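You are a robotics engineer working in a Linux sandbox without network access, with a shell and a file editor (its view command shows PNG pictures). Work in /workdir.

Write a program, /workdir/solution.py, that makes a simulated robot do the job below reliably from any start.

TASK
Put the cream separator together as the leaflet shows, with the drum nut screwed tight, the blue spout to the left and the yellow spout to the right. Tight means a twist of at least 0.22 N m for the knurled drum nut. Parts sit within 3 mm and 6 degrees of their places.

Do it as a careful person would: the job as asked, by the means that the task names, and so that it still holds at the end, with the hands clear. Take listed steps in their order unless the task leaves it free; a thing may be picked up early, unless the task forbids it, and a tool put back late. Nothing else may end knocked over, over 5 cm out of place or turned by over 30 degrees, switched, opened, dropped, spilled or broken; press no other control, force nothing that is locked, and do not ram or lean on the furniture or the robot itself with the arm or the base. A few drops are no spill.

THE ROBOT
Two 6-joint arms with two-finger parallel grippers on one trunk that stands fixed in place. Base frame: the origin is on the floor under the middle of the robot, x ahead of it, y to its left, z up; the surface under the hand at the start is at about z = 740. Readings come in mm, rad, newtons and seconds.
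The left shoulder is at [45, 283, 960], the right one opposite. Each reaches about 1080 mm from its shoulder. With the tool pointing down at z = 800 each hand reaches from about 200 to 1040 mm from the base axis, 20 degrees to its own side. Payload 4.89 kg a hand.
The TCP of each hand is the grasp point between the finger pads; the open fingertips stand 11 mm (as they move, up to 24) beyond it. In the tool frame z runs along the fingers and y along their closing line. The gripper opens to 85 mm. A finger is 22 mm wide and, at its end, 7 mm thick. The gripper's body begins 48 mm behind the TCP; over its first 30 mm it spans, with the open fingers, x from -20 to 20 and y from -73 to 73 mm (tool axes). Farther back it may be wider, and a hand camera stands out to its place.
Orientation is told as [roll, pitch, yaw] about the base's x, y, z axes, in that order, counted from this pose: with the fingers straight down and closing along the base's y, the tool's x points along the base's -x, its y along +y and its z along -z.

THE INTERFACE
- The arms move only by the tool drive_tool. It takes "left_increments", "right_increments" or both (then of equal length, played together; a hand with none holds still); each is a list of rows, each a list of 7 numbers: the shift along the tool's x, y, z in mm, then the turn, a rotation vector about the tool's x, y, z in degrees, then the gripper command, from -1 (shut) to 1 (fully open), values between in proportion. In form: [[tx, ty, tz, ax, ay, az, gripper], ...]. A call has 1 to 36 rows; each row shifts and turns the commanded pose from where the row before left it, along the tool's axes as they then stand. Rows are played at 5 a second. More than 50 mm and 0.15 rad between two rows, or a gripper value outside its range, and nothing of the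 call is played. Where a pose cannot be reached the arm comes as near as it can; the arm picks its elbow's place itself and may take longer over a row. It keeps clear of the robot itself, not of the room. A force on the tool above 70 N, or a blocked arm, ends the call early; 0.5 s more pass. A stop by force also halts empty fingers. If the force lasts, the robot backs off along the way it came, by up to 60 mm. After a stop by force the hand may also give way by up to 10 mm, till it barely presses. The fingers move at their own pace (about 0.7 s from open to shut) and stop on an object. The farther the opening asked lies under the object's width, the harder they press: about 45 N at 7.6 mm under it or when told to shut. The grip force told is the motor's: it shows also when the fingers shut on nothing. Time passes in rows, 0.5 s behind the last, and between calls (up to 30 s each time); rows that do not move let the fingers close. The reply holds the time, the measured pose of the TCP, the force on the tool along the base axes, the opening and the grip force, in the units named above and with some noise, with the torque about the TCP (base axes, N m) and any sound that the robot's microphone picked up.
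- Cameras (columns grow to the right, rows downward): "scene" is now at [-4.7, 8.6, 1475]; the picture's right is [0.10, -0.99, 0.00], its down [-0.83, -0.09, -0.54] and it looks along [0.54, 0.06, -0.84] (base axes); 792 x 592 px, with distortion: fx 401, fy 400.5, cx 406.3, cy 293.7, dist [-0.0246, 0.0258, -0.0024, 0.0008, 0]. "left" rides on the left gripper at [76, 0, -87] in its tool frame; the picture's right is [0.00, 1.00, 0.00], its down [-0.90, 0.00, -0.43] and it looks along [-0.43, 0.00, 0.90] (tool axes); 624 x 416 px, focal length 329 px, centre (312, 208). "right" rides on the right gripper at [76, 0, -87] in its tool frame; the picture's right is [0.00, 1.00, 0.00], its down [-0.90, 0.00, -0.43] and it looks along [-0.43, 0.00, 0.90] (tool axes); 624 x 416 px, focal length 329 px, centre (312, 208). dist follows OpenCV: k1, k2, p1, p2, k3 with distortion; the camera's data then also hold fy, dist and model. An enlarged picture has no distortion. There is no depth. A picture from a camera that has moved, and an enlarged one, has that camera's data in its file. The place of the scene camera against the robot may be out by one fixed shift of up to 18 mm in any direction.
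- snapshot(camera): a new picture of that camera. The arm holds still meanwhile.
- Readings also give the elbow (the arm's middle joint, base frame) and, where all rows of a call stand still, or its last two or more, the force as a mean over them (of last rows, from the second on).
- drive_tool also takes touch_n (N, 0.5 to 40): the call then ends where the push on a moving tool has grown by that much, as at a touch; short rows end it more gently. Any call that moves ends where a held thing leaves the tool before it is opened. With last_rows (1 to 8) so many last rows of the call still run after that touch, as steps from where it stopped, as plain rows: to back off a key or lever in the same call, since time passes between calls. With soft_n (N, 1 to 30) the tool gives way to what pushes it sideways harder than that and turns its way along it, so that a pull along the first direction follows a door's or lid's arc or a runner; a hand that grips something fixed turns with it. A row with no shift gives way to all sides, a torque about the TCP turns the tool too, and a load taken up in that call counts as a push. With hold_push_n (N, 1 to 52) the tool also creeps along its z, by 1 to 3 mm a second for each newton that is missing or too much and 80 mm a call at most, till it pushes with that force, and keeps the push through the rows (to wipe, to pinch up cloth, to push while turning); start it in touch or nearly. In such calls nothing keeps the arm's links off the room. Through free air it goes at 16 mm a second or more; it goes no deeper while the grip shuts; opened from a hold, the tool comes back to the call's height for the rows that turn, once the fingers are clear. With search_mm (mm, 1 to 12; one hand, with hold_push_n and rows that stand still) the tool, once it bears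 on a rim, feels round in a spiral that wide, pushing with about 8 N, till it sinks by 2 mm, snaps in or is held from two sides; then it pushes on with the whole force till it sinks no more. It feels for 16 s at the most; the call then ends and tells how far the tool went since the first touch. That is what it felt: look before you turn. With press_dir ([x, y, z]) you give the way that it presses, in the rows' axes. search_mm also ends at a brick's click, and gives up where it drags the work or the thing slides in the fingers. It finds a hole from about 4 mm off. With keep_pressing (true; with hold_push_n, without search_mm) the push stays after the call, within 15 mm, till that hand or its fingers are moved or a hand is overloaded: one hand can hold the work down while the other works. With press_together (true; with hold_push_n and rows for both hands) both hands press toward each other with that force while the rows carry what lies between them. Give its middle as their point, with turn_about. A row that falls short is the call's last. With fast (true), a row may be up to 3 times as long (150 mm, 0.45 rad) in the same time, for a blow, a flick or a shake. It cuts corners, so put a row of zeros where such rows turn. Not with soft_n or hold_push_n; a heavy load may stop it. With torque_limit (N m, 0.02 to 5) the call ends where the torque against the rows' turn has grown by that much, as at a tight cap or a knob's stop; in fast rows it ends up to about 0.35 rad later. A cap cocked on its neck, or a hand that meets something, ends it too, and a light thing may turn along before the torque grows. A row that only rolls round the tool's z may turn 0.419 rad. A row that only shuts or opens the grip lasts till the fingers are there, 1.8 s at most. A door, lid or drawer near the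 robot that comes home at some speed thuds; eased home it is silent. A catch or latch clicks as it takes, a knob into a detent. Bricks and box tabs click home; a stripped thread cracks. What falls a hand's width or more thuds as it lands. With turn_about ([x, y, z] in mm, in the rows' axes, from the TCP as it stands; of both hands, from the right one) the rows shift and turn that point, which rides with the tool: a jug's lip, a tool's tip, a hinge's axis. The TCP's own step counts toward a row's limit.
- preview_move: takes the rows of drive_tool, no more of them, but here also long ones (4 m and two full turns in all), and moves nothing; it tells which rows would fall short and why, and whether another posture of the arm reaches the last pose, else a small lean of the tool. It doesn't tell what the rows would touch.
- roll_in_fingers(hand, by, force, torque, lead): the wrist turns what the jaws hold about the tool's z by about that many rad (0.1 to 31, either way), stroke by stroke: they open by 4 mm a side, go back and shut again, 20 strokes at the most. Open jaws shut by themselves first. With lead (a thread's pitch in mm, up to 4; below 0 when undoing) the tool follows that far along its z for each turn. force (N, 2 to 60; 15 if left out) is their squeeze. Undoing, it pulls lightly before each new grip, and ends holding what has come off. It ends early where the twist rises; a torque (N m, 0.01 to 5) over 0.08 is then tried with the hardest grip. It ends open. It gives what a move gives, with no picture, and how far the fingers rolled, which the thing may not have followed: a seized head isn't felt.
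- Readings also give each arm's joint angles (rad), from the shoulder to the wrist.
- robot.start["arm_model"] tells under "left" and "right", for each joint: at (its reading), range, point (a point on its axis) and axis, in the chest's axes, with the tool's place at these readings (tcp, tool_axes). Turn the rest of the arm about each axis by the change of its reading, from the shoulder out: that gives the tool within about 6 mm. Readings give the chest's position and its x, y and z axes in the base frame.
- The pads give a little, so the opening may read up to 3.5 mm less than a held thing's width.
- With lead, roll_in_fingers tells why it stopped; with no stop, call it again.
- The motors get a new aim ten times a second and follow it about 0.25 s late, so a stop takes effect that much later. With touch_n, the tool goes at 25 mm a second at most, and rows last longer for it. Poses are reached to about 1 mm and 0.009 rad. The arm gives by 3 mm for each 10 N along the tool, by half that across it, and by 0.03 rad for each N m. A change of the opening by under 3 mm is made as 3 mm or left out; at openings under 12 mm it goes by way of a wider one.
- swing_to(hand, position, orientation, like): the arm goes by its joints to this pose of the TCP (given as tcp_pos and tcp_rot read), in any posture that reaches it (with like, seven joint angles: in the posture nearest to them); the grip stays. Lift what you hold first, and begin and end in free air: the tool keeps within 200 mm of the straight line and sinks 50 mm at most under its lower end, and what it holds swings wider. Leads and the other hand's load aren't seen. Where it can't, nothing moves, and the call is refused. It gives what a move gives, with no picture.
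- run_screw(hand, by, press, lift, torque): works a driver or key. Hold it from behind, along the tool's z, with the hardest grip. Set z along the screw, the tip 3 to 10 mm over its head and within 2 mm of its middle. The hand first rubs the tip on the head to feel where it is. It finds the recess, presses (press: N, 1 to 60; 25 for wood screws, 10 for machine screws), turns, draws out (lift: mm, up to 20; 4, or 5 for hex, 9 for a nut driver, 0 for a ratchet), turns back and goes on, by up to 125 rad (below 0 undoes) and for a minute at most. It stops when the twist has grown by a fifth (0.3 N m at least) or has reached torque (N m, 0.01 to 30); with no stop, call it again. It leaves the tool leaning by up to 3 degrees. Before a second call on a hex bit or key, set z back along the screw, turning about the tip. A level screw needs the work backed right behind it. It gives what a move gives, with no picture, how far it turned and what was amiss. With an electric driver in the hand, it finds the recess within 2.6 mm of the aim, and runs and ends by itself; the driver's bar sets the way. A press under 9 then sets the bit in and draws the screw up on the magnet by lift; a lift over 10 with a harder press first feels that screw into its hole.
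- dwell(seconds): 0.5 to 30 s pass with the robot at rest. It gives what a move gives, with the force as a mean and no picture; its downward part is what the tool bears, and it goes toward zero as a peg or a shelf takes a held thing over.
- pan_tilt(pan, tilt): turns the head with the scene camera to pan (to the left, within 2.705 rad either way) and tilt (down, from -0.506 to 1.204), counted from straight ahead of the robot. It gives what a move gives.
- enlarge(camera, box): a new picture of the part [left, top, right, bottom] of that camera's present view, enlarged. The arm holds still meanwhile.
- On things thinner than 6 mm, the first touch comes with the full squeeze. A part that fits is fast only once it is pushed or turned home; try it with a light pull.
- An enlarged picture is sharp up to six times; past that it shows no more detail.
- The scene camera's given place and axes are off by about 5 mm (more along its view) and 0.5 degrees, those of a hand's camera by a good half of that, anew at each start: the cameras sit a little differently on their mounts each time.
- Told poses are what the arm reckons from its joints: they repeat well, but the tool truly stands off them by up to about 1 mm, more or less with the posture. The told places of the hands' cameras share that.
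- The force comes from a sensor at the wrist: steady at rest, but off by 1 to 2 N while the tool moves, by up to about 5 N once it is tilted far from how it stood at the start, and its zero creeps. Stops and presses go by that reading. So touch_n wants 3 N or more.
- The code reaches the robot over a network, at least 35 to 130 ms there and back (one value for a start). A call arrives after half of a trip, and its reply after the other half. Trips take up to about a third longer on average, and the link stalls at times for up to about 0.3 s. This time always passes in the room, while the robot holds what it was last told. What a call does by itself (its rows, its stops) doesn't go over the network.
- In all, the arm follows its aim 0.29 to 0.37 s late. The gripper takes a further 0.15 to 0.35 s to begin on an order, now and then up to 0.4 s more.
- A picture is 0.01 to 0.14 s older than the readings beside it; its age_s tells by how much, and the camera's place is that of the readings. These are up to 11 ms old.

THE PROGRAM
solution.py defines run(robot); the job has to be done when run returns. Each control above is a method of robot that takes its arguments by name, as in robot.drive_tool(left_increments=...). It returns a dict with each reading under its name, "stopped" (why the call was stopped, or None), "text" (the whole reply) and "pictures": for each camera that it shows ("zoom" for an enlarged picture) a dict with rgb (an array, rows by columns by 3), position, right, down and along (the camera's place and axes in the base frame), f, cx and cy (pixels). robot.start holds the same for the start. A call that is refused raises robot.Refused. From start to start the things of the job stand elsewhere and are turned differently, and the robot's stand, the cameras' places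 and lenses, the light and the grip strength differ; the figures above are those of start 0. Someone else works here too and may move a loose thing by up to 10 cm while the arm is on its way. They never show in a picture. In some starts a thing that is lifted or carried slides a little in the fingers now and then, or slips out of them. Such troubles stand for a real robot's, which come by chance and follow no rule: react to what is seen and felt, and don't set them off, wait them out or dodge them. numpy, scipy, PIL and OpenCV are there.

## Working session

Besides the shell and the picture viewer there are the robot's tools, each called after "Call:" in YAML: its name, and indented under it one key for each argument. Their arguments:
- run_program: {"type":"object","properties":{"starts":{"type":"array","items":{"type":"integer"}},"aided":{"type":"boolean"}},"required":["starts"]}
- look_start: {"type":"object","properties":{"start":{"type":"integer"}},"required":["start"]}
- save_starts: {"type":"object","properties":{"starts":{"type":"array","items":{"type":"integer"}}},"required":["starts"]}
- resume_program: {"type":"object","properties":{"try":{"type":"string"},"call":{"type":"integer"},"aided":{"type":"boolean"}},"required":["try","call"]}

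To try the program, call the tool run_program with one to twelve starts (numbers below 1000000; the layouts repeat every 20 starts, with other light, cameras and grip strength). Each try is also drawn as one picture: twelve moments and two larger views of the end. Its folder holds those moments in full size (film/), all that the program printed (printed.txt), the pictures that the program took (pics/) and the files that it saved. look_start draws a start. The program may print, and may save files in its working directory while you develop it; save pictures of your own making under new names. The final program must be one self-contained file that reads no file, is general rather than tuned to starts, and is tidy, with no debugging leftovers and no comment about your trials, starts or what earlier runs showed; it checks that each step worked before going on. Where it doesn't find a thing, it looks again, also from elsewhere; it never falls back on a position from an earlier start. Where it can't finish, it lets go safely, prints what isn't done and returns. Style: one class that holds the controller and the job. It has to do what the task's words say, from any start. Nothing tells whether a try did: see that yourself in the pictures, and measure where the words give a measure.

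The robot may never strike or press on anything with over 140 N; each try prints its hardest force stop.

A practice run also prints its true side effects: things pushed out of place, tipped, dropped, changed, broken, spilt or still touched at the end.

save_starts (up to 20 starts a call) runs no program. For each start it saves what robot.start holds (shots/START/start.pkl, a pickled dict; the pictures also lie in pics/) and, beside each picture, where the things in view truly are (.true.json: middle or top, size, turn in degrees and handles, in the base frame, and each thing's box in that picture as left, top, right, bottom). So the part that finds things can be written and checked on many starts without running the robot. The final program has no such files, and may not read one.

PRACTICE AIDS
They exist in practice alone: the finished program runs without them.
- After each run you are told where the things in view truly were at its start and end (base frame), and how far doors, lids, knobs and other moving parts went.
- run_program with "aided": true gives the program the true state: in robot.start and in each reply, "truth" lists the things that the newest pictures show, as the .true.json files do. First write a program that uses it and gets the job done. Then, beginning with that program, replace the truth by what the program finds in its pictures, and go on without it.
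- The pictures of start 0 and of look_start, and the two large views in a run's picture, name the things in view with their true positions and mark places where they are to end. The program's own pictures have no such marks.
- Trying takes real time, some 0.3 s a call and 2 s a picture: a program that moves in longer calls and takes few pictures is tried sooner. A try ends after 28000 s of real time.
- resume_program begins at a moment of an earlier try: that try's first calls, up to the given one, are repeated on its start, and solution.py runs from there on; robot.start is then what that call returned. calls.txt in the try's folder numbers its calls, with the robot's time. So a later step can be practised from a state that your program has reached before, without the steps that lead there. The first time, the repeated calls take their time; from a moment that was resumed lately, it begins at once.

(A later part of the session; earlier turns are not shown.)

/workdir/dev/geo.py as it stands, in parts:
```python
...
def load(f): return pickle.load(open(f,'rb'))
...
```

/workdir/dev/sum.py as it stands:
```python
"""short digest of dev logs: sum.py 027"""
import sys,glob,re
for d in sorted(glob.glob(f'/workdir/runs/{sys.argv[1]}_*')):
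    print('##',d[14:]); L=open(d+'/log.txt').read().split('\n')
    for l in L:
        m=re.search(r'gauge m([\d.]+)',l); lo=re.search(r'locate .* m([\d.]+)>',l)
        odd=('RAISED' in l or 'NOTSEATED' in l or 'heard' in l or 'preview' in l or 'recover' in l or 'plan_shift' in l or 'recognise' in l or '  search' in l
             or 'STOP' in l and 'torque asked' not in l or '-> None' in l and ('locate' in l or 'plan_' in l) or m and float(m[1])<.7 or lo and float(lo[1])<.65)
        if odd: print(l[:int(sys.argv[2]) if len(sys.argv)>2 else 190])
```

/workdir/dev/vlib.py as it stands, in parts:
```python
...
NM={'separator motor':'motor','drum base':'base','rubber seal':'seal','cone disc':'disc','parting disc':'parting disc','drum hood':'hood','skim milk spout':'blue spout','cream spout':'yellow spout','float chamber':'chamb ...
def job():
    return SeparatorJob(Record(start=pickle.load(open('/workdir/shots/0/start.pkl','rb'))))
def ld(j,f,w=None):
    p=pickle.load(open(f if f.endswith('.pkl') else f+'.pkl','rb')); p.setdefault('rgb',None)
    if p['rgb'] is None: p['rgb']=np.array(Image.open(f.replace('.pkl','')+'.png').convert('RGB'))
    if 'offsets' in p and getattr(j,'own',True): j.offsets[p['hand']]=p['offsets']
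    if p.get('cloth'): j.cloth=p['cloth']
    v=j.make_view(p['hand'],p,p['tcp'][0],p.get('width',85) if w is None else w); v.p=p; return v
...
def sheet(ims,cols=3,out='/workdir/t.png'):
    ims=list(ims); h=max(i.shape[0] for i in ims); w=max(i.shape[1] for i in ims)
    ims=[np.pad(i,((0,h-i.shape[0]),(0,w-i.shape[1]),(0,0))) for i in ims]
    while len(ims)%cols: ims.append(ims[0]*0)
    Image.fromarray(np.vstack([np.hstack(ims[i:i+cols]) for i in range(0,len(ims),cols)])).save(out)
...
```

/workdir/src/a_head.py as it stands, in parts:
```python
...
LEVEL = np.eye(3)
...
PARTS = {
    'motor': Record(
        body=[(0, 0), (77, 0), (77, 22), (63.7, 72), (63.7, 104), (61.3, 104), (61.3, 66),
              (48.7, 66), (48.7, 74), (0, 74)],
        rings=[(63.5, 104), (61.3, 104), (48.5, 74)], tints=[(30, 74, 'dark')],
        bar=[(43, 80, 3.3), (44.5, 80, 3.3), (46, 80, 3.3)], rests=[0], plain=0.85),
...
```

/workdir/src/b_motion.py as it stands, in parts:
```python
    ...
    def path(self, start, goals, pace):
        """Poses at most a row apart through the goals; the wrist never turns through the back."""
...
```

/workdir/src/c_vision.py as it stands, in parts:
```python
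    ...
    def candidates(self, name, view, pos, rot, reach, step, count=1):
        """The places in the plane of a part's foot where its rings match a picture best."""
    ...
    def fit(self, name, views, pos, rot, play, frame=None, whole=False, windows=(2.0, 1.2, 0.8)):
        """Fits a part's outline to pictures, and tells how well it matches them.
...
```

Call:
run_program:
  starts: [11,12,13,14,15,16,17,18,19]
  aided: true

```text
start 11: the program ran to its end; ended at 694 s after 337 calls; force stops 0; side effects: none; picture: runs/028_start11/film.png
truly, at the start (base frame, mm): separator motor middle [452.0, 115.0, 792.0], turned 175.0 degrees; drum base middle [336.0, -54.0, 799.0], turned -93.0 degrees; rubber seal middle [293.0, 132.0, 759.0], turned -88.0 degrees; cone disc middle [486.0, -23.0, 753.0], turned -82.0 degrees; cone disc middle [458.0, -102.0, 753.0], turned 96.0 degrees; cone disc middle [455.0, -180.0, 753.0], turned -90.0 degrees; cone disc middle [608.0, 79.0, 753.0], turned -141.0 degrees; cone disc middle [588.0, -54.0, 753.0], turned -153.0 degrees; cone disc middle [624.0, -166.0, 753.0], turned -85.0 degrees; parting disc middle [548.0, -308.0, 755.0], turned 36.0 degrees; drum hood middle [445.0, -267.0, 786.0], turned -86.0 degrees; skim milk spout middle [409.0, 531.0, 777.0], turned 105.0 degrees; cream spout middle [306.0, -220.0, 763.0], turned -96.0 degrees; float chamber middle [489.0, 291.0, 771.0], turned -92.0 degrees; float middle [366.0, 315.0, 752.0], turned -91.0 degrees; milk bowl middle [630.0, 526.0, 781.0], turned -160.0 degrees
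truly, at the end (base frame, mm): separator motor middle [452.0, 115.0, 792.0], turned -90.0 degrees; drum base middle [452.0, 115.0, 873.0], turned -89.0 degrees; rubber seal middle [452.0, 115.0, 825.0], turned -58.0 degrees; cone disc middle [453.0, 115.0, 840.0], turned -62.0 degrees; cone disc middle [452.0, 115.0, 856.0], turned 97.0 degrees; cone disc middle [452.0, 115.0, 872.0], turned -104.0 degrees; cone disc middle [453.0, 115.0, 848.0], turned -138.0 degrees; cone disc middle [452.0, 115.0, 864.0], turned -152.0 degrees; cone disc middle [452.0, 115.0, 880.0], turned -85.0 degrees; skim milk spout middle [453.0, 143.0, 875.0], turned 90.0 degrees; cream spout middle [453.0, 85.0, 907.0], turned -90.0 degrees; float chamber middle [453.0, 114.0, 941.0], turned -107.0 degrees; float middle [453.0, 114.0, 953.0], turned -91.0 degrees; milk bowl middle [453.0, 114.0, 1005.0], turned -160.0 degrees; milk stopper middle [452.0, 114.0, 1023.0], turned -88.0 degrees; knurled drum nut middle [452.0, 115.0, 927.0], turned 124.0 degrees
The separator is assembled.
[694s c337] end

start 12: the program ran to its end; ended at 672 s after 336 calls; force stops 0; side effects: none; picture: runs/028_start12/film.png
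truly, at the start (base frame, mm): separator motor middle [566.0, 143.0, 792.0], turned -93.0 degrees; drum base middle [470.0, -42.0, 799.0], turned -3.0 degrees; rubber seal middle [379.0, 218.0, 759.0], turned -96.0 degrees; cone disc middle [635.0, -8.0, 753.0], turned 81.0 degrees; cone disc middle [608.0, -93.0, 753.0], turned -2.0 degrees; cone disc middle [524.0, -153.0, 753.0], turned -79.0 degrees; cone disc middle [748.0, 240.0, 753.0], turned 171.0 degrees; cone disc middle [699.0, -135.0, 753.0], turned -109.0 degrees; cone disc middle [691.0, -239.0, 753.0], turned 137.0 degrees; parting disc middle [782.0, -370.0, 755.0], turned -38.0 degrees; drum hood middle [564.0, -273.0, 786.0], turned -88.0 degrees; skim milk spout middle [465.0, 523.0, 777.0], turned 78.0 degrees; cream spout middle [402.0, -231.0, 763.0], turned -86.0 degrees; float chamber middle [585.0, 325.0, 771.0], turned -90.0 degrees; float middle [480.0, 272.0, 752.0], turned 88.0 degrees; milk bowl middle [669.0, 530.0, 781.0], turned 170.0 degrees
truly, at the end (base frame, mm): separator motor middle [566.0, 143.0, 792.0], turned -93.0 degrees; drum base middle [566.0, 142.0, 873.0], turned 87.0 degrees; rubber seal middle [566.0, 142.0, 825.0], turned -127.0 degrees; cone disc middle [566.0, 142.0, 840.0], turned 70.0 degrees; cone disc middle [566.0, 142.0, 856.0], turned -2.0 degrees; cone disc middle [566.0, 143.0, 864.0], turned -77.0 degrees; cone disc middle [566.0, 142.0, 848.0], turned 167.0 degrees; cone disc middle [565.0, 142.0, 872.0], turned -107.0 degrees; cone disc middle [566.0, 142.0, 880.0], turned 136.0 degrees; parting disc middle [566.0, 143.0, 890.0], turned -38.0 degrees; drum hood middle [566.0, 142.0, 874.0], turned -88.0 degrees; skim milk spout middle [567.0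, 171.0, 875.0], turned 89.0 degrees; cream spout middle [566.0, 113.0, 907.0], turned -91.0 degrees; float chamber middle [567.0, 142.0, 941.0], turned -105.0 degrees; float middle [567.0, 142.0, 953.0], turned 74.0 degrees; milk bowl middle [566.0, 143.0, 1005.0], turned 171.0 degrees
[144s c88]   search [<disc [635.8  -7.5 739.9] h0.0 l0.0 m1.30>] -> None  
The separator is assembled.
[672s c336] end

start 13: the program ran to its end; ended at 746 s after 365 calls; force stops 0; side effects: none; picture: runs/028_start13/film.png
truly, at the start (base frame, mm): separator motor middle [453.0, 145.0, 792.0], turned -92.0 degrees; drum base middle [284.0, -30.0, 799.0], turned -85.0 degrees; rubber seal middle [305.0, 223.0, 759.0], turned -92.0 degrees; cone disc middle [395.0, -11.0, 753.0], turned -100.0 degrees; cone disc middle [609.0, -64.0, 753.0], turned 88.0 degrees; cone disc middle [435.0, -205.0, 753.0], turned -123.0 degrees; cone disc middle [640.0, 199.0, 753.0], turned -167.0 degrees; cone disc middle [600.0, -152.0, 753.0], turned -19.0 degrees; cone disc middle [476.0, 14.0, 753.0], turned 84.0 degrees; parting disc middle [602.0, -336.0, 755.0], turned -40.0 degrees; drum hood middle [435.0, -358.0, 786.0], turned -70.0 degrees; skim milk spout middle [309.0, 450.0, 777.0], turned 93.0 degrees; cream spout middle [301.0, -246.0, 763.0], turned -89.0 degrees; float chamber middle [483.0, 321.0, 771.0], turned -73.0 degrees; float middle [621.0, 378.0, 752.0], turned -94.0 degrees; milk bowl middle [550.0, 612.0, 781.0], turned -47.0 degrees
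truly, at the end (base frame, mm): separator motor middle [453.0, 145.0, 792.0], turned -92.0 degrees; drum base middle [453.0, 144.0, 873.0], turned -91.0 degrees; rubber seal middle [453.0, 145.0, 825.0], turned -54.0 degrees; cone disc middle [453.0, 144.0, 848.0], turned -101.0 degrees; cone disc middle [453.0, 144.0, 856.0], turned 89.0 degrees; cone disc middle [453.0, 144.0, 864.0], turned -170.0 degrees; cone disc middle [453.0, 145.0, 872.0], turned -18.0 degrees; cone disc middle [453.0, 144.0, 840.0], turned 104.0 degrees; skim milk spout middle [454.0, 174.0, 875.0], turned 90.0 degrees; cream spout middle [452.0, 115.0, 907.0], turned -91.0 degrees; float chamber middle [452.0, 144.0, 941.0], turned -88.0 degrees; float middle [453.0, 144.0, 953.0], turned -95.0 degrees; milk bowl middle [453.0, 144.0, 1005.0], turned -46.0 degrees; milk stopper middle [453.0, 144.0, 1023.0], turned -92.0 degrees; drying board middle [306.0, 255.0, 751.0], turned -92.0 degrees
[120s c71]    STOP stopped in row 6 (left hand): the held thing left the tool; the commanded pose is now the measured on
Trouble: stopped in row 6 (left hand): the held thing left the tool; the commanded pose is now the measured one.
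[251s c147]   search [<disc [639.8 199.6 740. ] h0.0 l0.0 m1.32>] -> None  
The separator is assembled.
[746s c365] end

start 14: the program ran to its end; ended at 682 s after 327 calls; force stops 0; side effects: none; picture: runs/028_start14/film.png
truly, at the start (base frame, mm): separator motor middle [567.0, 42.0, 792.0], turned -89.0 degrees; drum base middle [458.0, -117.0, 799.0], turned -92.0 degrees; rubber seal middle [422.0, 92.0, 759.0], turned -92.0 degrees; cone disc middle [567.0, -95.0, 753.0], turned -92.0 degrees; cone disc middle [567.0, -189.0, 753.0], turned -99.0 degrees; cone disc middle [540.0, -296.0, 753.0], turned -75.0 degrees; cone disc middle [713.0, 76.0, 753.0], turned 103.0 degrees; cone disc middle [717.0, -174.0, 753.0], turned 111.0 degrees; cone disc middle [698.0, -297.0, 753.0], turned -107.0 degrees; parting disc middle [718.0, -407.0, 755.0], turned 129.0 degrees; drum hood middle [557.0, -420.0, 786.0], turned 108.0 degrees; skim milk spout middle [414.0, 391.0, 777.0], turned 93.0 degrees; cream spout middle [398.0, -321.0, 763.0], turned -88.0 degrees; float chamber middle [599.0, 239.0, 771.0], turned -82.0 degrees; float middle [756.0, 221.0, 752.0], turned -159.0 degrees; milk bowl middle [680.0, 458.0, 781.0], turned -173.0 degrees
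truly, at the end (base frame, mm): separator motor middle [567.0, 42.0, 792.0], turned -89.0 degrees; drum base middle [567.0, 42.0, 873.0], turned -88.0 degrees; rubber seal middle [567.0, 43.0, 825.0], turned -61.0 degrees; cone disc middle [567.0, 42.0, 840.0], turned -102.0 degrees; cone disc middle [567.0, 42.0, 856.0], turned -98.0 degrees; cone disc middle [566.0, 42.0, 848.0], turned 107.0 degrees; skim milk spout middle [566.0, 70.0, 875.0], turned 91.0 degrees; cream spout middle [566.0, 13.0, 907.0], turned -89.0 degrees; float chamber middle [565.0, 42.0, 941.0], turned -98.0 degrees; milk bowl middle [564.0, 41.0, 1005.0], turned -173.0 degrees; milk stopper middle [564.0, 42.0, 1023.0], turned -92.0 degrees; knurled drum nut middle [567.0, 42.0, 927.0], turned 135.0 degrees; drying board middle [423.0, 124.0, 751.0], turned -92.0 degrees
The separator is assembled.
[682s c327] end

start 15: the program ran to its end; ended at 686 s after 336 calls; force stops 0; side effects: none; picture: runs/028_start15/film.png
truly, at the start (base frame, mm): separator motor middle [470.0, 100.0, 792.0], turned -90.0 degrees; drum base middle [304.0, -73.0, 799.0], turned 31.0 degrees; rubber seal middle [291.0, 169.0, 759.0], turned -104.0 degrees; cone disc middle [478.0, -48.0, 753.0], turned -129.0 degrees; cone disc middle [461.0, -153.0, 753.0], turned -86.0 degrees; cone disc middle [467.0, -235.0, 753.0], turned -89.0 degrees; cone disc middle [655.0, 67.0, 753.0], turned 169.0 degrees; cone disc middle [607.0, -51.0, 753.0], turned 180.0 degrees; cone disc middle [407.0, -453.0, 753.0], turned -98.0 degrees; parting disc middle [596.0, -177.0, 755.0], turned -33.0 degrees; drum hood middle [449.0, -320.0, 786.0], turned -92.0 degrees; skim milk spout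 middle [291.0, 451.0, 777.0], turned -100.0 degrees; cream spout middle [307.0, -292.0, 763.0], turned -85.0 degrees; float chamber middle [569.0, 288.0, 771.0], turned 177.0 degrees; float middle [404.0, 230.0, 752.0], turned 106.0 degrees; milk bowl middle [541.0, 512.0, 781.0], turned -70.0 degrees
truly, at the end (base frame, mm): separator motor middle [470.0, 100.0, 792.0], turned -90.0 degrees; drum base middle [470.0, 100.0, 873.0], turned 91.0 degrees; rubber seal middle [470.0, 100.0, 825.0], turned -76.0 degrees; cone disc middle [470.0, 100.0, 840.0], turned -133.0 degrees; cone disc middle [470.0, 100.0, 864.0], turned -84.0 degrees; cone disc middle [470.0, 100.0, 848.0], turned -179.0 degrees; cone disc middle [470.0, 100.0, 856.0], turned -179.0 degrees; parting disc middle [470.0, 101.0, 890.0], turned -33.0 degrees; skim milk spout middle [470.0, 129.0, 875.0], turned 90.0 degrees; cream spout middle [470.0, 71.0, 907.0], turned -90.0 degrees; float chamber middle [469.0, 100.0, 941.0], turned 177.0 degrees; float middle [470.0, 100.0, 953.0], turned 91.0 degrees; milk bowl middle [469.0, 100.0, 1005.0], turned -70.0 degrees; milk stopper middle [469.0, 100.0, 1023.0], turned -104.0 degrees; knurled drum nut middle [470.0, 100.0, 927.0], turned 77.0 degrees; drying board middle [299.0, 200.0, 751.0], turned -104.0 degrees
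[235s c137]   search [<disc [ 460.8 -152.8  739.9] h0.0 l0.0 m1.31>] -> None  
The separator is assembled.
[686s c336] end

start 16: the program ran to its end; ended at 716 s after 340 calls; force stops 0; side effects: none; picture: runs/028_start16/film.png
truly, at the start (base frame, mm): separator motor middle [556.0, 89.0, 792.0], turned -77.0 degrees; drum base middle [382.0, 29.0, 799.0], turned -176.0 degrees; rubber seal middle [384.0, 153.0, 759.0], turned -91.0 degrees; cone disc middle [607.0, -123.0, 753.0], turned 0.0 degrees; cone disc middle [734.0, -309.0, 753.0], turned -178.0 degrees; cone disc middle [550.0, -207.0, 753.0], turned -96.0 degrees; cone disc middle [712.0, 140.0, 753.0], turned -139.0 degrees; cone disc middle [704.0, -65.0, 753.0], turned -45.0 degrees; cone disc middle [718.0, -201.0, 753.0], turned -102.0 degrees; parting disc middle [532.0, -314.0, 755.0], turned 164.0 degrees; drum hood middle [650.0, -409.0, 786.0], turned -90.0 degrees; skim milk spout middle [410.0, 351.0, 777.0], turned -4.0 degrees; cream spout middle [408.0, -273.0, 763.0], turned -94.0 degrees; float chamber middle [585.0, 275.0, 771.0], turned -90.0 degrees; float middle [698.0, 235.0, 752.0], turned -11.0 degrees; milk bowl middle [739.0, 539.0, 781.0], turned 41.0 degrees
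truly, at the end (base frame, mm): separator motor middle [557.0, 89.0, 792.0], turned -89.0 degrees; rubber seal middle [557.0, 89.0, 825.0], turned -75.0 degrees; skim milk spout middle [556.0, 119.0, 875.0], turned 91.0 degrees; cream spout middle [557.0, 60.0, 907.0], turned -89.0 degrees; float chamber middle [557.0, 88.0, 941.0], turned -90.0 degrees; milk bowl middle [557.0, 88.0, 1005.0], turned 36.0 degrees; milk stopper middle [557.0, 88.0, 1023.0], turned -91.0 degrees; drying board middle [385.0, 185.0, 751.0], turned -91.0 degrees
The separator is assembled.
[716s c340] end

start 17: the program ran to its end; ended at 686 s after 329 calls; force stops 0; side effects: none; picture: runs/028_start17/film.png
truly, at the start (base frame, mm): separator motor middle [525.0, 153.0, 792.0], turned -91.0 degrees; drum base middle [426.0, -37.0, 799.0], turned -63.0 degrees; rubber seal middle [343.0, 156.0, 759.0], turned -94.0 degrees; cone disc middle [609.0, -105.0, 753.0], turned -80.0 degrees; cone disc middle [626.0, -212.0, 753.0], turned -32.0 degrees; cone disc middle [579.0, -363.0, 753.0], turned 88.0 degrees; cone disc middle [557.0, 6.0, 753.0], turned -52.0 degrees; cone disc middle [698.0, 187.0, 753.0], turned -12.0 degrees; cone disc middle [486.0, -190.0, 753.0], turned 97.0 degrees; parting disc middle [464.0, -380.0, 755.0], turned -5.0 degrees; drum hood middle [492.0, -280.0, 786.0], turned -90.0 degrees; skim milk spout middle [421.0, 424.0, 777.0], turned 175.0 degrees; cream spout middle [358.0, -227.0, 763.0], turned -85.0 degrees; float chamber middle [628.0, 323.0, 771.0], turned -93.0 degrees; float middle [481.0, 305.0, 752.0], turned -164.0 degrees; milk bowl middle [643.0, 526.0, 781.0], turned -10.0 degrees
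truly, at the end (base frame, mm): separator motor middle [525.0, 153.0, 792.0], turned -91.0 degrees; drum base middle [525.0, 153.0, 873.0], turned -90.0 degrees; rubber seal middle [525.0, 153.0, 825.0], turned -78.0 degrees; cone disc middle [525.0, 153.0, 856.0], turned -77.0 degrees; cone disc middle [525.0, 153.0, 872.0], turned -31.0 degrees; cone disc middle [525.0, 153.0, 840.0], turned -47.0 degrees; cone disc middle [525.0, 153.0, 848.0], turned -14.0 degrees; cone disc middle [525.0, 153.0, 864.0], turned 113.0 degrees; skim milk spout middle [525.0, 182.0, 875.0], turned 89.0 degrees; cream spout middle [525.0, 124.0, 907.0], turned -90.0 degrees; float chamber middle [525.0, 152.0, 941.0], turned -93.0 degrees; float middle [525.0, 152.0, 953.0], turned -164.0 degrees; milk bowl middle [525.0, 152.0, 1005.0], turned -10.0 degrees; milk stopper middle [525.0, 152.0, 1023.0], turned -95.0 degrees; knurled drum nut middle [525.0, 153.0, 927.0], turned -41.0 degrees; drying board middle [345.0, 188.0, 751.0], turned -94.0 degrees
The separator is assembled.
[686s c329] end

start 18: the program ran to its end; ended at 683 s after 336 calls; force stops 0; side effects: none; picture: runs/028_start18/film.png
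truly, at the start (base frame, mm): separator motor middle [546.0, 147.0, 792.0], turned -91.0 degrees; drum base middle [434.0, -30.0, 799.0], turned -95.0 degrees; rubber seal middle [392.0, 228.0, 759.0], turned -98.0 degrees; cone disc middle [600.0, 1.0, 753.0], turned -66.0 degrees; cone disc middle [580.0, -96.0, 753.0], turned -89.0 degrees; cone disc middle [567.0, -178.0, 753.0], turned -96.0 degrees; cone disc middle [720.0, 175.0, 753.0], turned 1.0 degrees; cone disc middle [695.0, -101.0, 753.0], turned 179.0 degrees; cone disc middle [659.0, -179.0, 753.0], turned -89.0 degrees; parting disc middle [664.0, -307.0, 755.0], turned 121.0 degrees; drum hood middle [542.0, -280.0, 786.0], turned -90.0 degrees; skim milk spout middle [421.0, 518.0, 777.0], turned -101.0 degrees; cream spout middle [414.0, -255.0, 763.0], turned -95.0 degrees; float chamber middle [585.0, 325.0, 771.0], turned -90.0 degrees; float middle [487.0, 275.0, 752.0], turned -90.0 degrees; milk bowl middle [761.0, 490.0, 781.0], turned 87.0 degrees
truly, at the end (base frame, mm): separator motor middle [546.0, 147.0, 792.0], turned -91.0 degrees; skim milk spout middle [548.0, 177.0, 875.0], turned 88.0 degrees; cream spout middle [546.0, 118.0, 907.0], turned -91.0 degrees; float chamber middle [546.0, 147.0, 941.0], turned -105.0 degrees; float middle [546.0, 147.0, 953.0], turned -90.0 degrees; milk bowl middle [546.0, 147.0, 1005.0], turned 87.0 degrees; milk stopper middle [545.0, 147.0, 1023.0], turned -98.0 degrees; drying board middle [396.0, 260.0, 751.0], turned -98.0 degrees
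[502s c237]   search [<blue spout [426.3 547.  740.3] h-100.8 l0.0 m1.10>] -> None  
The separator is assembled.
[683s c336] end

start 19: the program ran to its end; ended at 695 s after 336 calls; force stops 0; side effects: none; picture: runs/028_start19/film.png
truly, at the start (base frame, mm): separator motor middle [470.0, 150.0, 792.0], turned -90.0 degrees; drum base middle [300.0, -34.0, 799.0], turned 93.0 degrees; rubber seal middle [279.0, 159.0, 759.0], turned -96.0 degrees; cone disc middle [645.0, 190.0, 753.0], turned 170.0 degrees; cone disc middle [481.0, -143.0, 753.0], turned 162.0 degrees; cone disc middle [458.0, -17.0, 753.0], turned -161.0 degrees; cone disc middle [599.0, -44.0, 753.0], turned -6.0 degrees; cone disc middle [587.0, -146.0, 753.0], turned -173.0 degrees; cone disc middle [575.0, -239.0, 753.0], turned 55.0 degrees; parting disc middle [529.0, -393.0, 755.0], turned -15.0 degrees; drum hood middle [465.0, -246.0, 786.0], turned -113.0 degrees; skim milk spout middle [308.0, 526.0, 777.0], turned -77.0 degrees; cream spout middle [329.0, -265.0, 763.0], turned -86.0 degrees; float chamber middle [502.0, 360.0, 771.0], turned -96.0 degrees; float middle [656.0, 328.0, 752.0], turned 0.0 degrees; milk bowl middle [549.0, 563.0, 781.0], turned 169.0 degrees
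truly, at the end (base frame, mm): separator motor middle [470.0, 150.0, 792.0], turned -90.0 degrees; skim milk spout middle [470.0, 179.0, 875.0], turned 90.0 degrees; cream spout middle [470.0, 121.0, 907.0], turned -90.0 degrees; float chamber middle [470.0, 150.0, 941.0], turned -96.0 degrees; milk bowl middle [471.0, 150.0, 1005.0], turned 169.0 degrees; milk stopper middle [471.0, 150.0, 1023.0], turned -96.0 degrees; drying board middle [282.0, 191.0, 751.0], turned -96.0 degrees
[511s c237]   search [<blue spout [301.8 555.1 740.5] h-77.4 l0.0 m1.06>] -> None  
The separator is assembled.
[695s c336] end
```

```bash
cd /workdir; python3 dev/sum.py 028 | grep -v '^##\|search\|gauge m0.[0-3]'; grep -n 'calibrate\|find_motor' runs/028_start14/log.txt | cut -c1-250; sed -n '/install blue/,$p' runs/028_start14/log.txt | grep -v 'grip\|plan_\|locate\|feel free\|=====' | cut -c1-190
```

```text
[120s c71]    STOP stopped in row 6 (left hand): the held thing left the tool; the commanded pose is now the measured one
[120s c71] install RAISED RuntimeError('stopped in row 6 (left hand): the held thing left the tool; the commanded pose is now the measured one')
[120s c71] ===== recover seal
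[603s c283]   locate  -> <float [481.7 304.9 740.7] h0.0 l0.0 m0.64> | true-est [-0.7  0.1 -0.7] yaw-164.0 tilt0 v076_locate_float 
1:[35s c29]   calibrate [<views>, [567.2  42.6 740. ]] -> [[-1.   3.2 -2.4  0.5 -6.7 -1.7], [566.6  42.1 740. ], 0.12]  
2:[60s c45]   calibrate [<views>, [567.2  42.6 740. ]] -> [[ 0.5  1.7  6.   0.9 -3.6 -0.5], [566.5  42.3 740. ], 0.13]  cpu2.8
3:[60s c45]   find_motor [0] -> <views> <motor [566.5  42.2 740. ] h-88.7 l0.0 m1.29>| true-est [ 0.5 -0.2  0. ] yaw-89.0 tilt0{'left': array([566.6,  42.1]), 'right': array([566.5,  42.4])} cpu8.2
[511s c234]   gauge m1.03 d_in_tool [-0.   0.3  1.1] [ 0. -0.  0.] | true-est [0.3 0.8 1.2] yaw93.0 tilt0 v065_gauge_blue-spout
[519s c238]   gauge m0.97 d_in_tool [ 0.9 -2.4  3.4] [ 2.   0.4 -0.4] | true-est [0.3 0.5 1.5] yaw91.0 tilt2 v066_gauge_blue-spout
[527s c240]   feel touch at [563.6 -21.2 901.6] vs goal [ 0.1 -1.   6.2] F[-0.1, -0.7, 1.7] w4.3
[533s c244]   inspect [blue spout, 0] -> <blue spout [566.4  41.  838.5] h91.4 l0.1 m0.89> | true-est [ 0.3 -0.1 -0.5] yaw91.0 tilt0 v067_inspect_blue-spout 
[545s c251]   gauge m1.00 d_in_tool [-0.2  0.3  0.7] [ 0. -0. -0.] | true-est [ 0.1 -0.8  0.4] yaw-88.0 tilt0 v069_gauge_yellow-spout
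[553s c255]   gauge m0.98 d_in_tool [-0.5  0.9  1.3] [ 0.2  0.2 -0.3] | true-est [-0.1 -0.2  0.3] yaw-89.0 tilt0 v070_gauge_yellow-spout
[559s c257]   feel touch at [569.1 104.  927.6] vs goal [ 1.  -0.1  5.8] F[-0.1, -0.7, 1.5] w3.9
[564s c261]   inspect [yellow spout, 0] -> <yellow spout [567.5  42.1 884.2] h-89.4 l0.0 m1.04> | true-est [ 0.3 -0.1 -0.3] yaw-89.0 tilt0 v071_inspect_yellow-spout 
[576s c268]   gauge m0.94 d_in_tool [0.3 0.3 0.5] [-0. -0. -0.] | true-est [0.3 0.2 0.3] yaw-82.0 tilt0 v073_gauge_chamber
[584s c272]   gauge m0.99 d_in_tool [-0.1  0.2  0.9] [ 0. -0.  0.] | true-est [-0.4  0.   0.5] yaw-97.0 tilt0 v074_gauge_chamber
[588s c274]   feel touch at [566.2  41.6 971.6] vs goal [ 0.1 -0.4  6.4] F[0.3, -0.9, 1.0] w57.7
[593s c278]   inspect [chamber, 0.11] -> <chamber [566.4  41.5 910.7] h0.0 l0.5 m0.95> | true-est [ 0.8  0.4 -0.7] yaw-98.0 tilt0 v075_inspect_chamber 
[602s c284]   gauge m0.75 d_in_tool [-0.2  0.6  0.5] [ 0. -0. -0.] | true-est [-0.2  0.4  0. ] yaw-159.0 tilt0 v077_gauge_float
[610s c288]   gauge m0.89 d_in_tool [-0.2  0.2  0.7] [-0. -0. -0.] | true-est [ 0.1 -0.3  0.3] yaw-159.0 tilt1 v078_gauge_float
[614s c290]   feel touch at [565.8  42.1 981.9] vs goal [-0.5  0.4  6.7] F[0.2, -0.6, 1.6] w12.9
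[620s c294]   inspect [float, 0.11] -> <float [565.9  42.3 941.1] h-0.0 l0.3 m0.65> | true-est [ 0.1 -0.3 -0.1] yaw-159.0 tilt0 v079_inspect_float 
[632s c300]   gauge m1.09 d_in_tool [0.5 0.4 0.3] [-0. -0. -0.] | true-est [ 0.5  0.  -0.2] yaw-173.0 tilt0 v081_gauge_bowl
[641s c304]   gauge m1.10 d_in_tool [0.1 0.2 0.7] [-0. -0. -0.] | true-est [ 0.7 -0.   0.5] yaw-173.0 tilt0 v082_gauge_bowl
[645s c306]   feel touch at [ 566.    42.  1003.6] vs goal [-0.8  0.1  7. ] F[-0.2, -1.1, 1.4] w21.4
[651s c310]   inspect [bowl, 0.11] -> <bowl [565.8  41.4 964.8] h-0.0 l0.2 m1.06> | true-est [ 1.2  0.5 -0.8] yaw-173.0 tilt0 v083_inspect_bowl 
[660s c316]   gauge m1.15 d_in_tool [ 0.7  0.1 -2.8] [ 0.  0. -0.]  v085_gauge_stopper
[667s c320]   gauge m1.06 d_in_tool [-0.2  0.5 -2.3] [-0.3 -0.6  0. ]  v086_gauge_stopper
[674s c322]   feel touch at [ 565.5   41.5 1071.5] vs goal [-0.7 -0.2  3.7] F[0.5, -0.5, 2.0] w21.4
[679s c326]   inspect [stopper, 0.12] -> <stopper [565.4  41.8 971. ] h-0.0 l0.8 m1.44>  v087_inspect_stopper 
[682s c327] end
```

```bash
cd /workdir && cat > dev/t33.py <<'E'
"""final offsets (truth at each part's inspect picture and at the stopper's) vs motor"""
import sys; sys.path.insert(0,'dev')
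from vlib import *
for d in sorted(sum((glob.glob(f'runs/{r}_*') for r in sys.argv[1:]),[])):
    last={}
    for f in sorted(glob.glob(d+'/v*.pkl')):
        p=pickle.load(open(f,'rb'))
        for t in p['truth'] or []:
            if t['name'] in NM and t['name']!='cone disc':
                c=np.array(t['centre'][:2],float)
                if 'spout' in t['name']: a=np.radians(t['yaw']); c-=29*np.array([np.cos(a),np.sin(a)])
                last[NM[t['name']]]=c
    m=last['motor']; log=open(d+'/log.txt').read()
    import re
    ax=re.findall(r"'left': array\(\[([^\]]+)\]\), 'right': array\(\[([^\]]+)\]",log)[-1]
    print(d[5:].ljust(12),'axisL',(np.array(ax[0].split(','),float)-m).round(1),'R',(np.array(ax[1].split(','),float)-m).round(1),*[f'{n[:4]}{(last[n]-m).round().astype(int)}' for n in('blue spout','yellow spout','chamber','float','bowl','stopper') if n in last])
E
python3 dev/t33.py 027 028
```

```text
027_start10  axisL [ 0.4 -0.9] R [ 0.3 -1. ] blue[0 0] yell[-1 -1] cham[-1  0] floa[ 0 -1] bowl[0 0]
027_start3   axisL [0.3 0.3] R [ 0.3 -0.3] blue[0 0] yell[0 0] cham[0 0] floa[ 0 -1] bowl[0 0]
027_start4   axisL [ 0.4 -0.2] R [-0.3 -0.6] blue[ 0 -1] yell[0 0] cham[-1  0] floa[-1  0] bowl[-1 -1]
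027_start6   axisL [0.2 0. ] R [ 0.  -0.1] blue[1 0] yell[1 0] cham[ 0 -1] floa[ 0 -1] bowl[ 1 -1]
027_start8   axisL [0.  0.2] R [0.4 0.1] blue[1 0] yell[ 0 -1] cham[ 1 -1] floa[ 1 -1] bowl[ 0 -1]
027_start9   axisL [-0.4  0.3] R [-0.5  0.5] blue[-1  1] yell[0 0] cham[0 0] floa[0 0] bowl[0 0]
028_start11  axisL [ 0.7 -0.4] R [ 0.7 -0.4] blue[ 1 -1] yell[ 1 -1] cham[ 1 -1] floa[ 1 -1] bowl[ 1 -1]
028_start12  axisL [ 0.  -0.2] R [ 0.5 -0.4] blue[ 0 -1] yell[ 1 -1] cham[ 1 -1] floa[ 1 -1] bowl[0 0]
028_start13  axisL [-0.5  0.2] R [ 0.2 -0.7] blue[1 0] yell[ 0 -1] cham[-1 -1] floa[ 0 -1] bowl[ 0 -1]
028_start14  axisL [-0.4  0.1] R [-0.5  0.4] blue[ 0 -1] yell[-2  0] cham[-2  0] floa[-2  0] bowl[-3 -1]
028_start15  axisL [0.3 0.1] R [0.  0.4] blue[0 0] yell[0 0] cham[-1  0] floa[0 0] bowl[-1  0]
028_start16  axisL [-0.2 -0.3] R [0.2 0.2] blue[0 1] yell[-1  0] cham[ 0 -1] floa[-1 -1] bowl[ 0 -1]
028_start17  axisL [0.6 0.6] R [0.1 0.7] blue[-1  0] yell[0 0] cham[ 0 -1] floa[ 0 -1] bowl[ 0 -1]
028_start18  axisL [0.2 0.3] R [0.5 0.1] blue[1 1] yell[1 0] cham[0 0] floa[0 0] bowl[0 0]
028_start19  axisL [0.  0.1] R [0.1 0. ] blue[0 0] yell[0 0] cham[0 0] floa[1 0] bowl[1 0]
```

```bash
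cd /workdir && for d in runs/027_* runs/028_*; do echo -n "${d:5:11} "; sed -n '/install stopper/,$p' $d/log.txt | grep 'locate\|gauge\|feel touch\|inspect' | sed -e 's/.*locate  -> <stopper \[[^]]*\( [0-9.]* *\)\].* \(m[0-9.]*\)>.*/L\1\2/' -e 's/.*gauge \(m[0-9.]*\) d_in_tool \(\[[^]]*\]\).*/G \1\2/' -e 's/.*vs goal \(\[[^]]*\]\).*/T\1/' -e 's/.*-> <stopper \(\[[^]]*\]\).* \(l[0-9.]* m[0-9.]*\)>.*/I\1\2/' | tr '\n' ' '; echo; done; cat > dev/t34.py <<'E'
exec(open('/workdir/dev/vlib.py').read())
ims=[]
for run in sys.argv[1:]:
    for f in sorted(glob.glob(f'/workdir/runs/{run}/v*_stopper.pkl'))[-4:]:
        j=job(); v=ld(j,f); ims.append(v.p['rgb'][:, 100:524])
sheet(ims,4)
E
python3 dev/t34.py 028_start14 028_start15
```

```text
027_start10 L 745.5m1.08 G m1.27[-0.8 -0.1  1.4] G m1.11[-0.8 -0.2  1.6] T[-0.2 -0.4  4.9] I[566.1  42.5 971.3]l0.6 m1.41 
027_start3 L 745.6m1.08 G m1.22[-0.3  0.2  1.6] G m1.22[-0.3  0.2  1.6] T[-0.3 -0.1  4.9] I[506.  101.9 971.2]l0.4 m1.46 
027_start4 L 740.4m1.11 G m1.15[ 0.7  0.1 -2.9] G m1.04[ 0.2 -0.1 -3.2] T[0.5 0.9 4.3] I[564.8 152.4 970.8]l0.4 m1.47 
027_start6 L 745.5m1.15 G m1.22[-0.7  0.2  1.6] G m1.13[-0.8  0.4  1.6] T[ 0.5 -0.   5.2] I[471.4  98.8 971.9]l0.6 m1.36 
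027_start8 L 745.5m1.10 G m1.28[-0.5  0.3  1.8] G m1.17[-0.4  0.8  1.8] T[ 0.2 -0.6  5. ] I[510.   -8.2 971.5]l0.6 m1.31 
027_start9 L 745.5m1.04 G m1.15[-0.6  0.1  1.3] G m1.14[-0.4  0.7  1.2] T[0.6 0.  5. ] I[458.6 159.7 971.3]l0.3 m1.37 
028_start11 L 745.4m1.12 G m1.15[-0.5  0.3  1.7] G m1.11[-0.6  0.2  1.8] T[-0.1 -0.1  4.7] I[453.4 114.6 971.4]l0.4 m1.36 
028_start12 L 745.4m1.06 G m1.20[-0.7 -0.1  1.6] G m0.90[-0.5 -0.3  1.7] T[0.4 0.  4.8] I[566.6 142.2 970.9]l0.7 m1.39 
028_start13 L 745.3m1.11 G m1.22[-0.5 -0.   0.9] G m1.27[-0.3  0.4  0.6] T[ 0.4 -0.4  5.6] I[452.6 144.6 971.6]l0.6 m1.41 
028_start14 L 740.4m1.17 G m1.15[ 0.7  0.1 -2.8] G m1.06[-0.2  0.5 -2.3] T[-0.7 -0.2  3.7] I[565.4  41.8 971. ]l0.8 m1.44 
028_start15 L 745.5m1.13 G m1.13[-0.2  0.   1.6] G m0.86[-0.6 -0.1  2.2] T[-0.6  0.2  4.5] I[470.2  99.6 971.1]l0.7 m1.26 
028_start16 L 745.4m1.05 G m1.21[-0.8 -0.1  1.2] G m1.19[-0.5  0.4  0.8] T[-0.2 -0.7  5.6] I[557.6  88.  971.2]l0.5 m1.31 
028_start17 L 745.7m1.14 G m1.12[-1.   0.2  1.9] G m1.18[-0.8  0.9  1.5] T[ 0.1 -0.3  5.4] I[526.  152.1 971. ]l0.1 m1.32 
028_start18 L 745.5m1.10 G m1.17[-0.7  0.1  1.8] G m1.24[-0.5  0.1  0.6] T[-0.   0.3  5.1] I[547.1 146.6 971.4]l0.7 m1.31 
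028_start19 L 745.5m1.09 G m1.20[-0.4  0.1  1.7] G m1.12[-0.5 -0.   1.8] T[ 0.8 -0.1  4.7] I[471.7 149.6 971.4]l0.6 m1.37 
```

View /workdir/t.png

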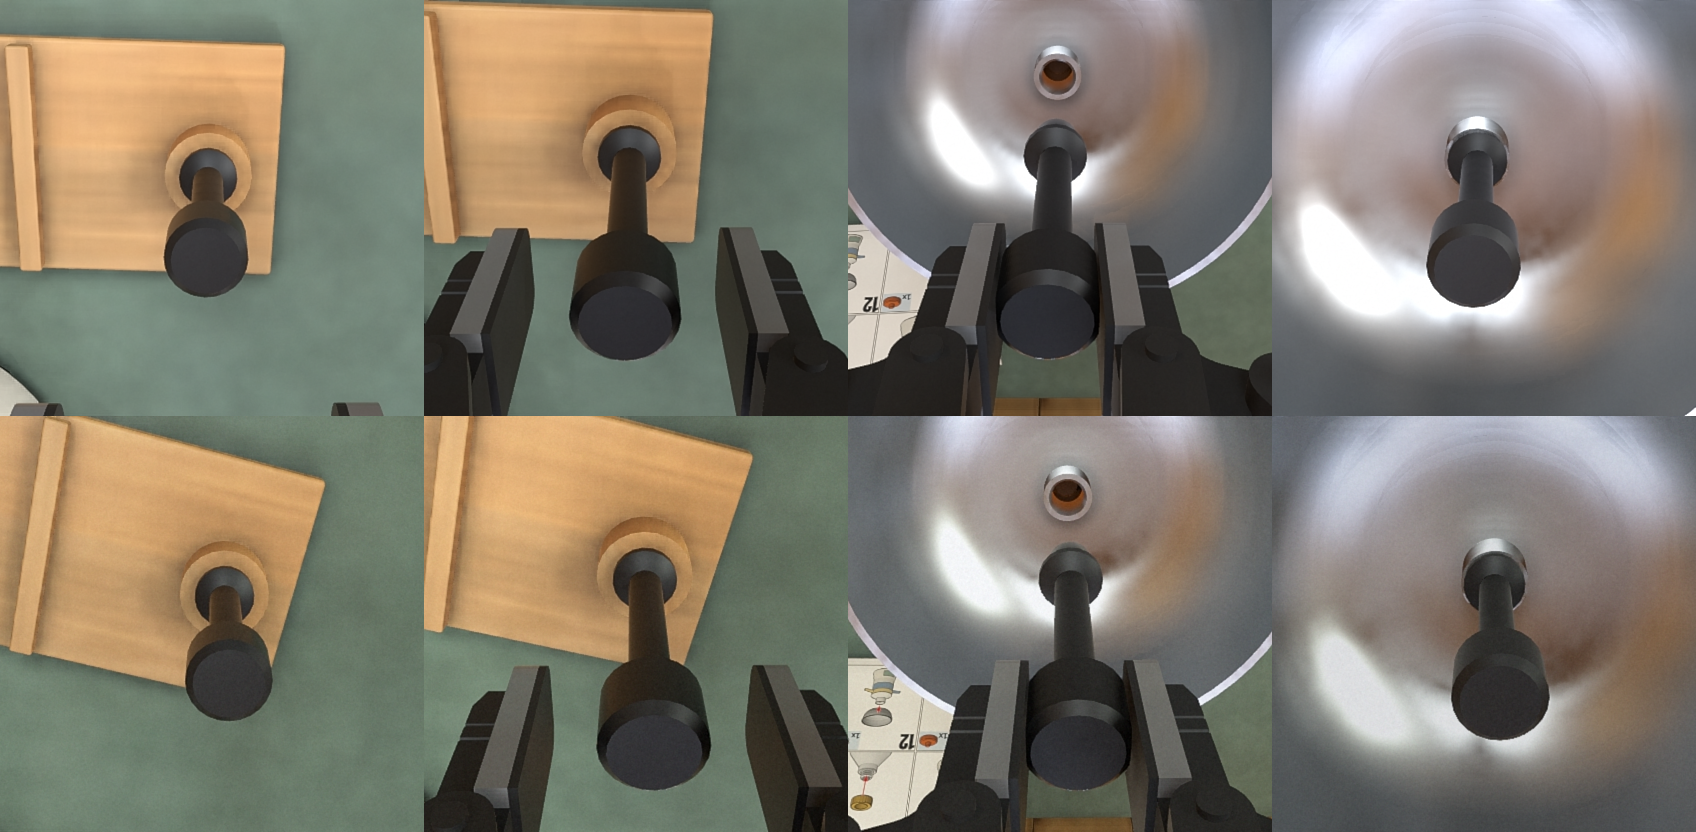

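```bash
cd /workdir && cat > dev/t35.py <<'E'
exec(open('/workdir/dev/vlib.py').read())
fs=sorted(glob.glob('/workdir/runs/02[78]_*/v*_stopper.pkl'))
def test(label,rings,whole):
    if rings: PARTS['stopper'].rings=rings
    out={'locate':[],'inspect':[],'gauge':[]}
    for f in fs:
        kind=f.split('_')[-2]
        if kind not in out: continue
        j=job(); v=ld(j,f); p=v.p
        if kind=='gauge' and p['load']: continue
        if kind=='inspect': pos=np.r_[p['stack'][-1]['pos'][:2],973.]
        else:
            pos=[t for t in p['loose'] if t['name']=='stopper'][0]['pos'].copy(); pos[2]=746
            pos=j.candidates('stopper',v,pos,LEVEL,16,.5)[0][1]
        s=j.fit('stopper',[v],pos,LEVEL,(3,3,5,0,0,0),None,whole)
        out[kind].append((s.pos[2]-pos[2],s.match,*(s.pos-pos)[:2]))
    print(label,*[f'{k} {np.mean(o,0)} sd {np.std(o,0)[:2]}' for k,o in out.items()],sep='\n   ')
test('old',None,False)
test('whole',None,True)
test('new',[(10.8,97.5),(10.8,82),(9,99.5),(10,19.5)],False)
test('new2',[(10.8,97.5),(10.8,82),(10,19.5),(7,3)],False)
E
python3 dev/t35.py; cat dev/t26.py | head -40
```

```text
old
   locate [-2.32  1.14  0.77 -0.05] sd [0.47 0.06]
   inspect [-1.95  1.24 -0.24 -0.09] sd [0.52 0.06]
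   gauge [-2.3   1.23  1.59  0.03] sd [0.27 0.03]
whole
   locate [-1.17  0.97  0.38 -0.1 ] sd [0.47 0.05]
   inspect [-1.39  0.89 -0.41 -0.15] sd [0.35 0.04]
   gauge [-1.9   0.95  1.38 -0.04] sd [0.26 0.03]
new
   locate [-0.43  1.58  0.04  0.01] sd [0.38 0.05]
   inspect [-1.04  1.44 -0.62 -0.13] sd [0.44 0.06]
   gauge [-1.36  1.59  0.9   0.02] sd [0.18 0.04]
new2
   locate [-0.42  1.74  0.03 -0.  ] sd [0.37 0.1 ]
   inspect [-1.3   1.61 -0.52 -0.13] sd [0.47 0.08]
   gauge [-1.06  1.49  0.61  0.02] sd [0.22 0.07]
# refine body vertices from multi-view pictures
import sys; sys.path.insert(0,'dev')
from vlib import *
import re
def refine(j,name,V,s,rounds=4):
    for it in range(rounds):
        SeparatorJob.field.cache_clear()
        s=j.fit(name,V,s.pos,s.rot,[2]*6,(j.middle(s),LEVEL),True)
        body=np.array(PARTS[name].body,float); E=[]
        for v in V:
            e=j.edges(name,v,s.pos,s.rot,1.2,True); rz=np.c_[np.hypot(*e.points[:,:2].T),e.points[:,2]]
            W=np.zeros((len(rz),len(body))); best=np.full(len(rz),9.)
            for i in range(len(body)):
                a,b=body[i],body[(i+1)%len(body)]; t=np.clip((rz-a)@(b-a)/((b-a)@(b-a)),0,1); d=np.linalg.norm(a+t[:,None]*(b-a)-rz,axis=1)
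                m=d<best-1e-6; best[m]=d[m]; W[m]=0; W[m,i]=1-t[m]; W[m,(i+1)%len(body)]=t[m]
            E.append((e,e.points.copy(),W))
        def res(x):
            d=x.reshape(-1,2); out=[]
            for e,P,W in E:
                dd=W@d; u=P*[1,1,0]/np.maximum(np.hypot(*P[:,:2].T),1e-6)[:,None]
                e.points=P+u*dd[:,:1]+UP*dd[:,1:]; out.append(j.misfit(e,s.pos,s.rot)*e.weight)
            return np.concatenate(out+[x*0.7])
        d=least_squares(res,np.zeros(body.size),loss='soft_l1',f_scale=.2).x.reshape(-1,2)
        PARTS[name].body=[tuple(p) for p in (body+d*(body[:,:1]>0)).round(1).tolist()]
    print(name,f'm{s.match:.2f} lean{j.lean(s.rot):.1f} bottom',j.bottom(s),PARTS[name].body); return s
if __name__=='__main__':
  j=job(); fs=sorted(glob.glob('runs/023_start0/v*_examine_*.pkl')); ims=[]
  PARTS['stopper'].body=[(0,1),(6,1),(7.3,3),(7.3,16),(11,16),(11,19),(5,24),(5,80),(11,82),(11,98),(9.3,100),(0,100)]
  PARTS['base'].body=[(0,0),(47,0),(47,8),(32,8),(32,11),(14,11),(14,29),(11.5,30),(11.5,104),(10,106),(10,118),(9.3,119),(0,119)]
  for k,name,mid,lean,b in((2,'stopper',[419.08,543.56,750.5],90,135.5),(4,'base',[318.56,-56.06,767.53],108.5,-58),(3,'hood',[420.43,-385.24,776.12],118,-6.6),(1,'nut',[519.76,-54.76,757.72],89.4,120.4),(5,'chamber',[580.15,285.04,780.37],123.5,-74.4)):
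    V=[ld(j,f) for f in fs[3*k:3*k+3]]; rot=j.turn('z',b)@j.turn('y',lean)
    s=refine(j,name,V,Record(name=name,pos=mid-rot[:,2]*j.size(name)[1]/2,rot=rot))
    if name in('stopper','base','chamber'):
      v=min(V,key=lambda v:abs((v.origin-j.middle(s))@s.rot[:,2])); a=s.rot[:,2]; u=np.cross(a,v.origin-s.pos); u/=np.linalg.norm(u); R=j.size(name)[0]+5 if name!='base' else 30; k=6 if name!='chamber' else 5
      zs,rs=np.arange(-8,125,1/k),np.arange(-R,R,1/k); im=np.nan_to_num(j.sample(v,s.pos+zs[None,:,None]*a+rs[:,None,None]*u)).astype(np.uint8).copy()
      im=cv2.convertScaleAbs(im,alpha=1.6 if name=='stopper' else 1)
      for sg in(1,-1): cv2.polylines(im,[np.int32([((z+8)*k,(R+sg*r)*k) for r,z in PARTS[name].body])],False,(255,0,255),1) if sg>0 else 0
      for z in range(0,121,10): cv2.line(im,((z+8)*k,0),((z+8)*k,10),(255,255,0),1)
      ims.append(im)
  sheet([np.vstack(ims[:2]),ims[2]],2)
```

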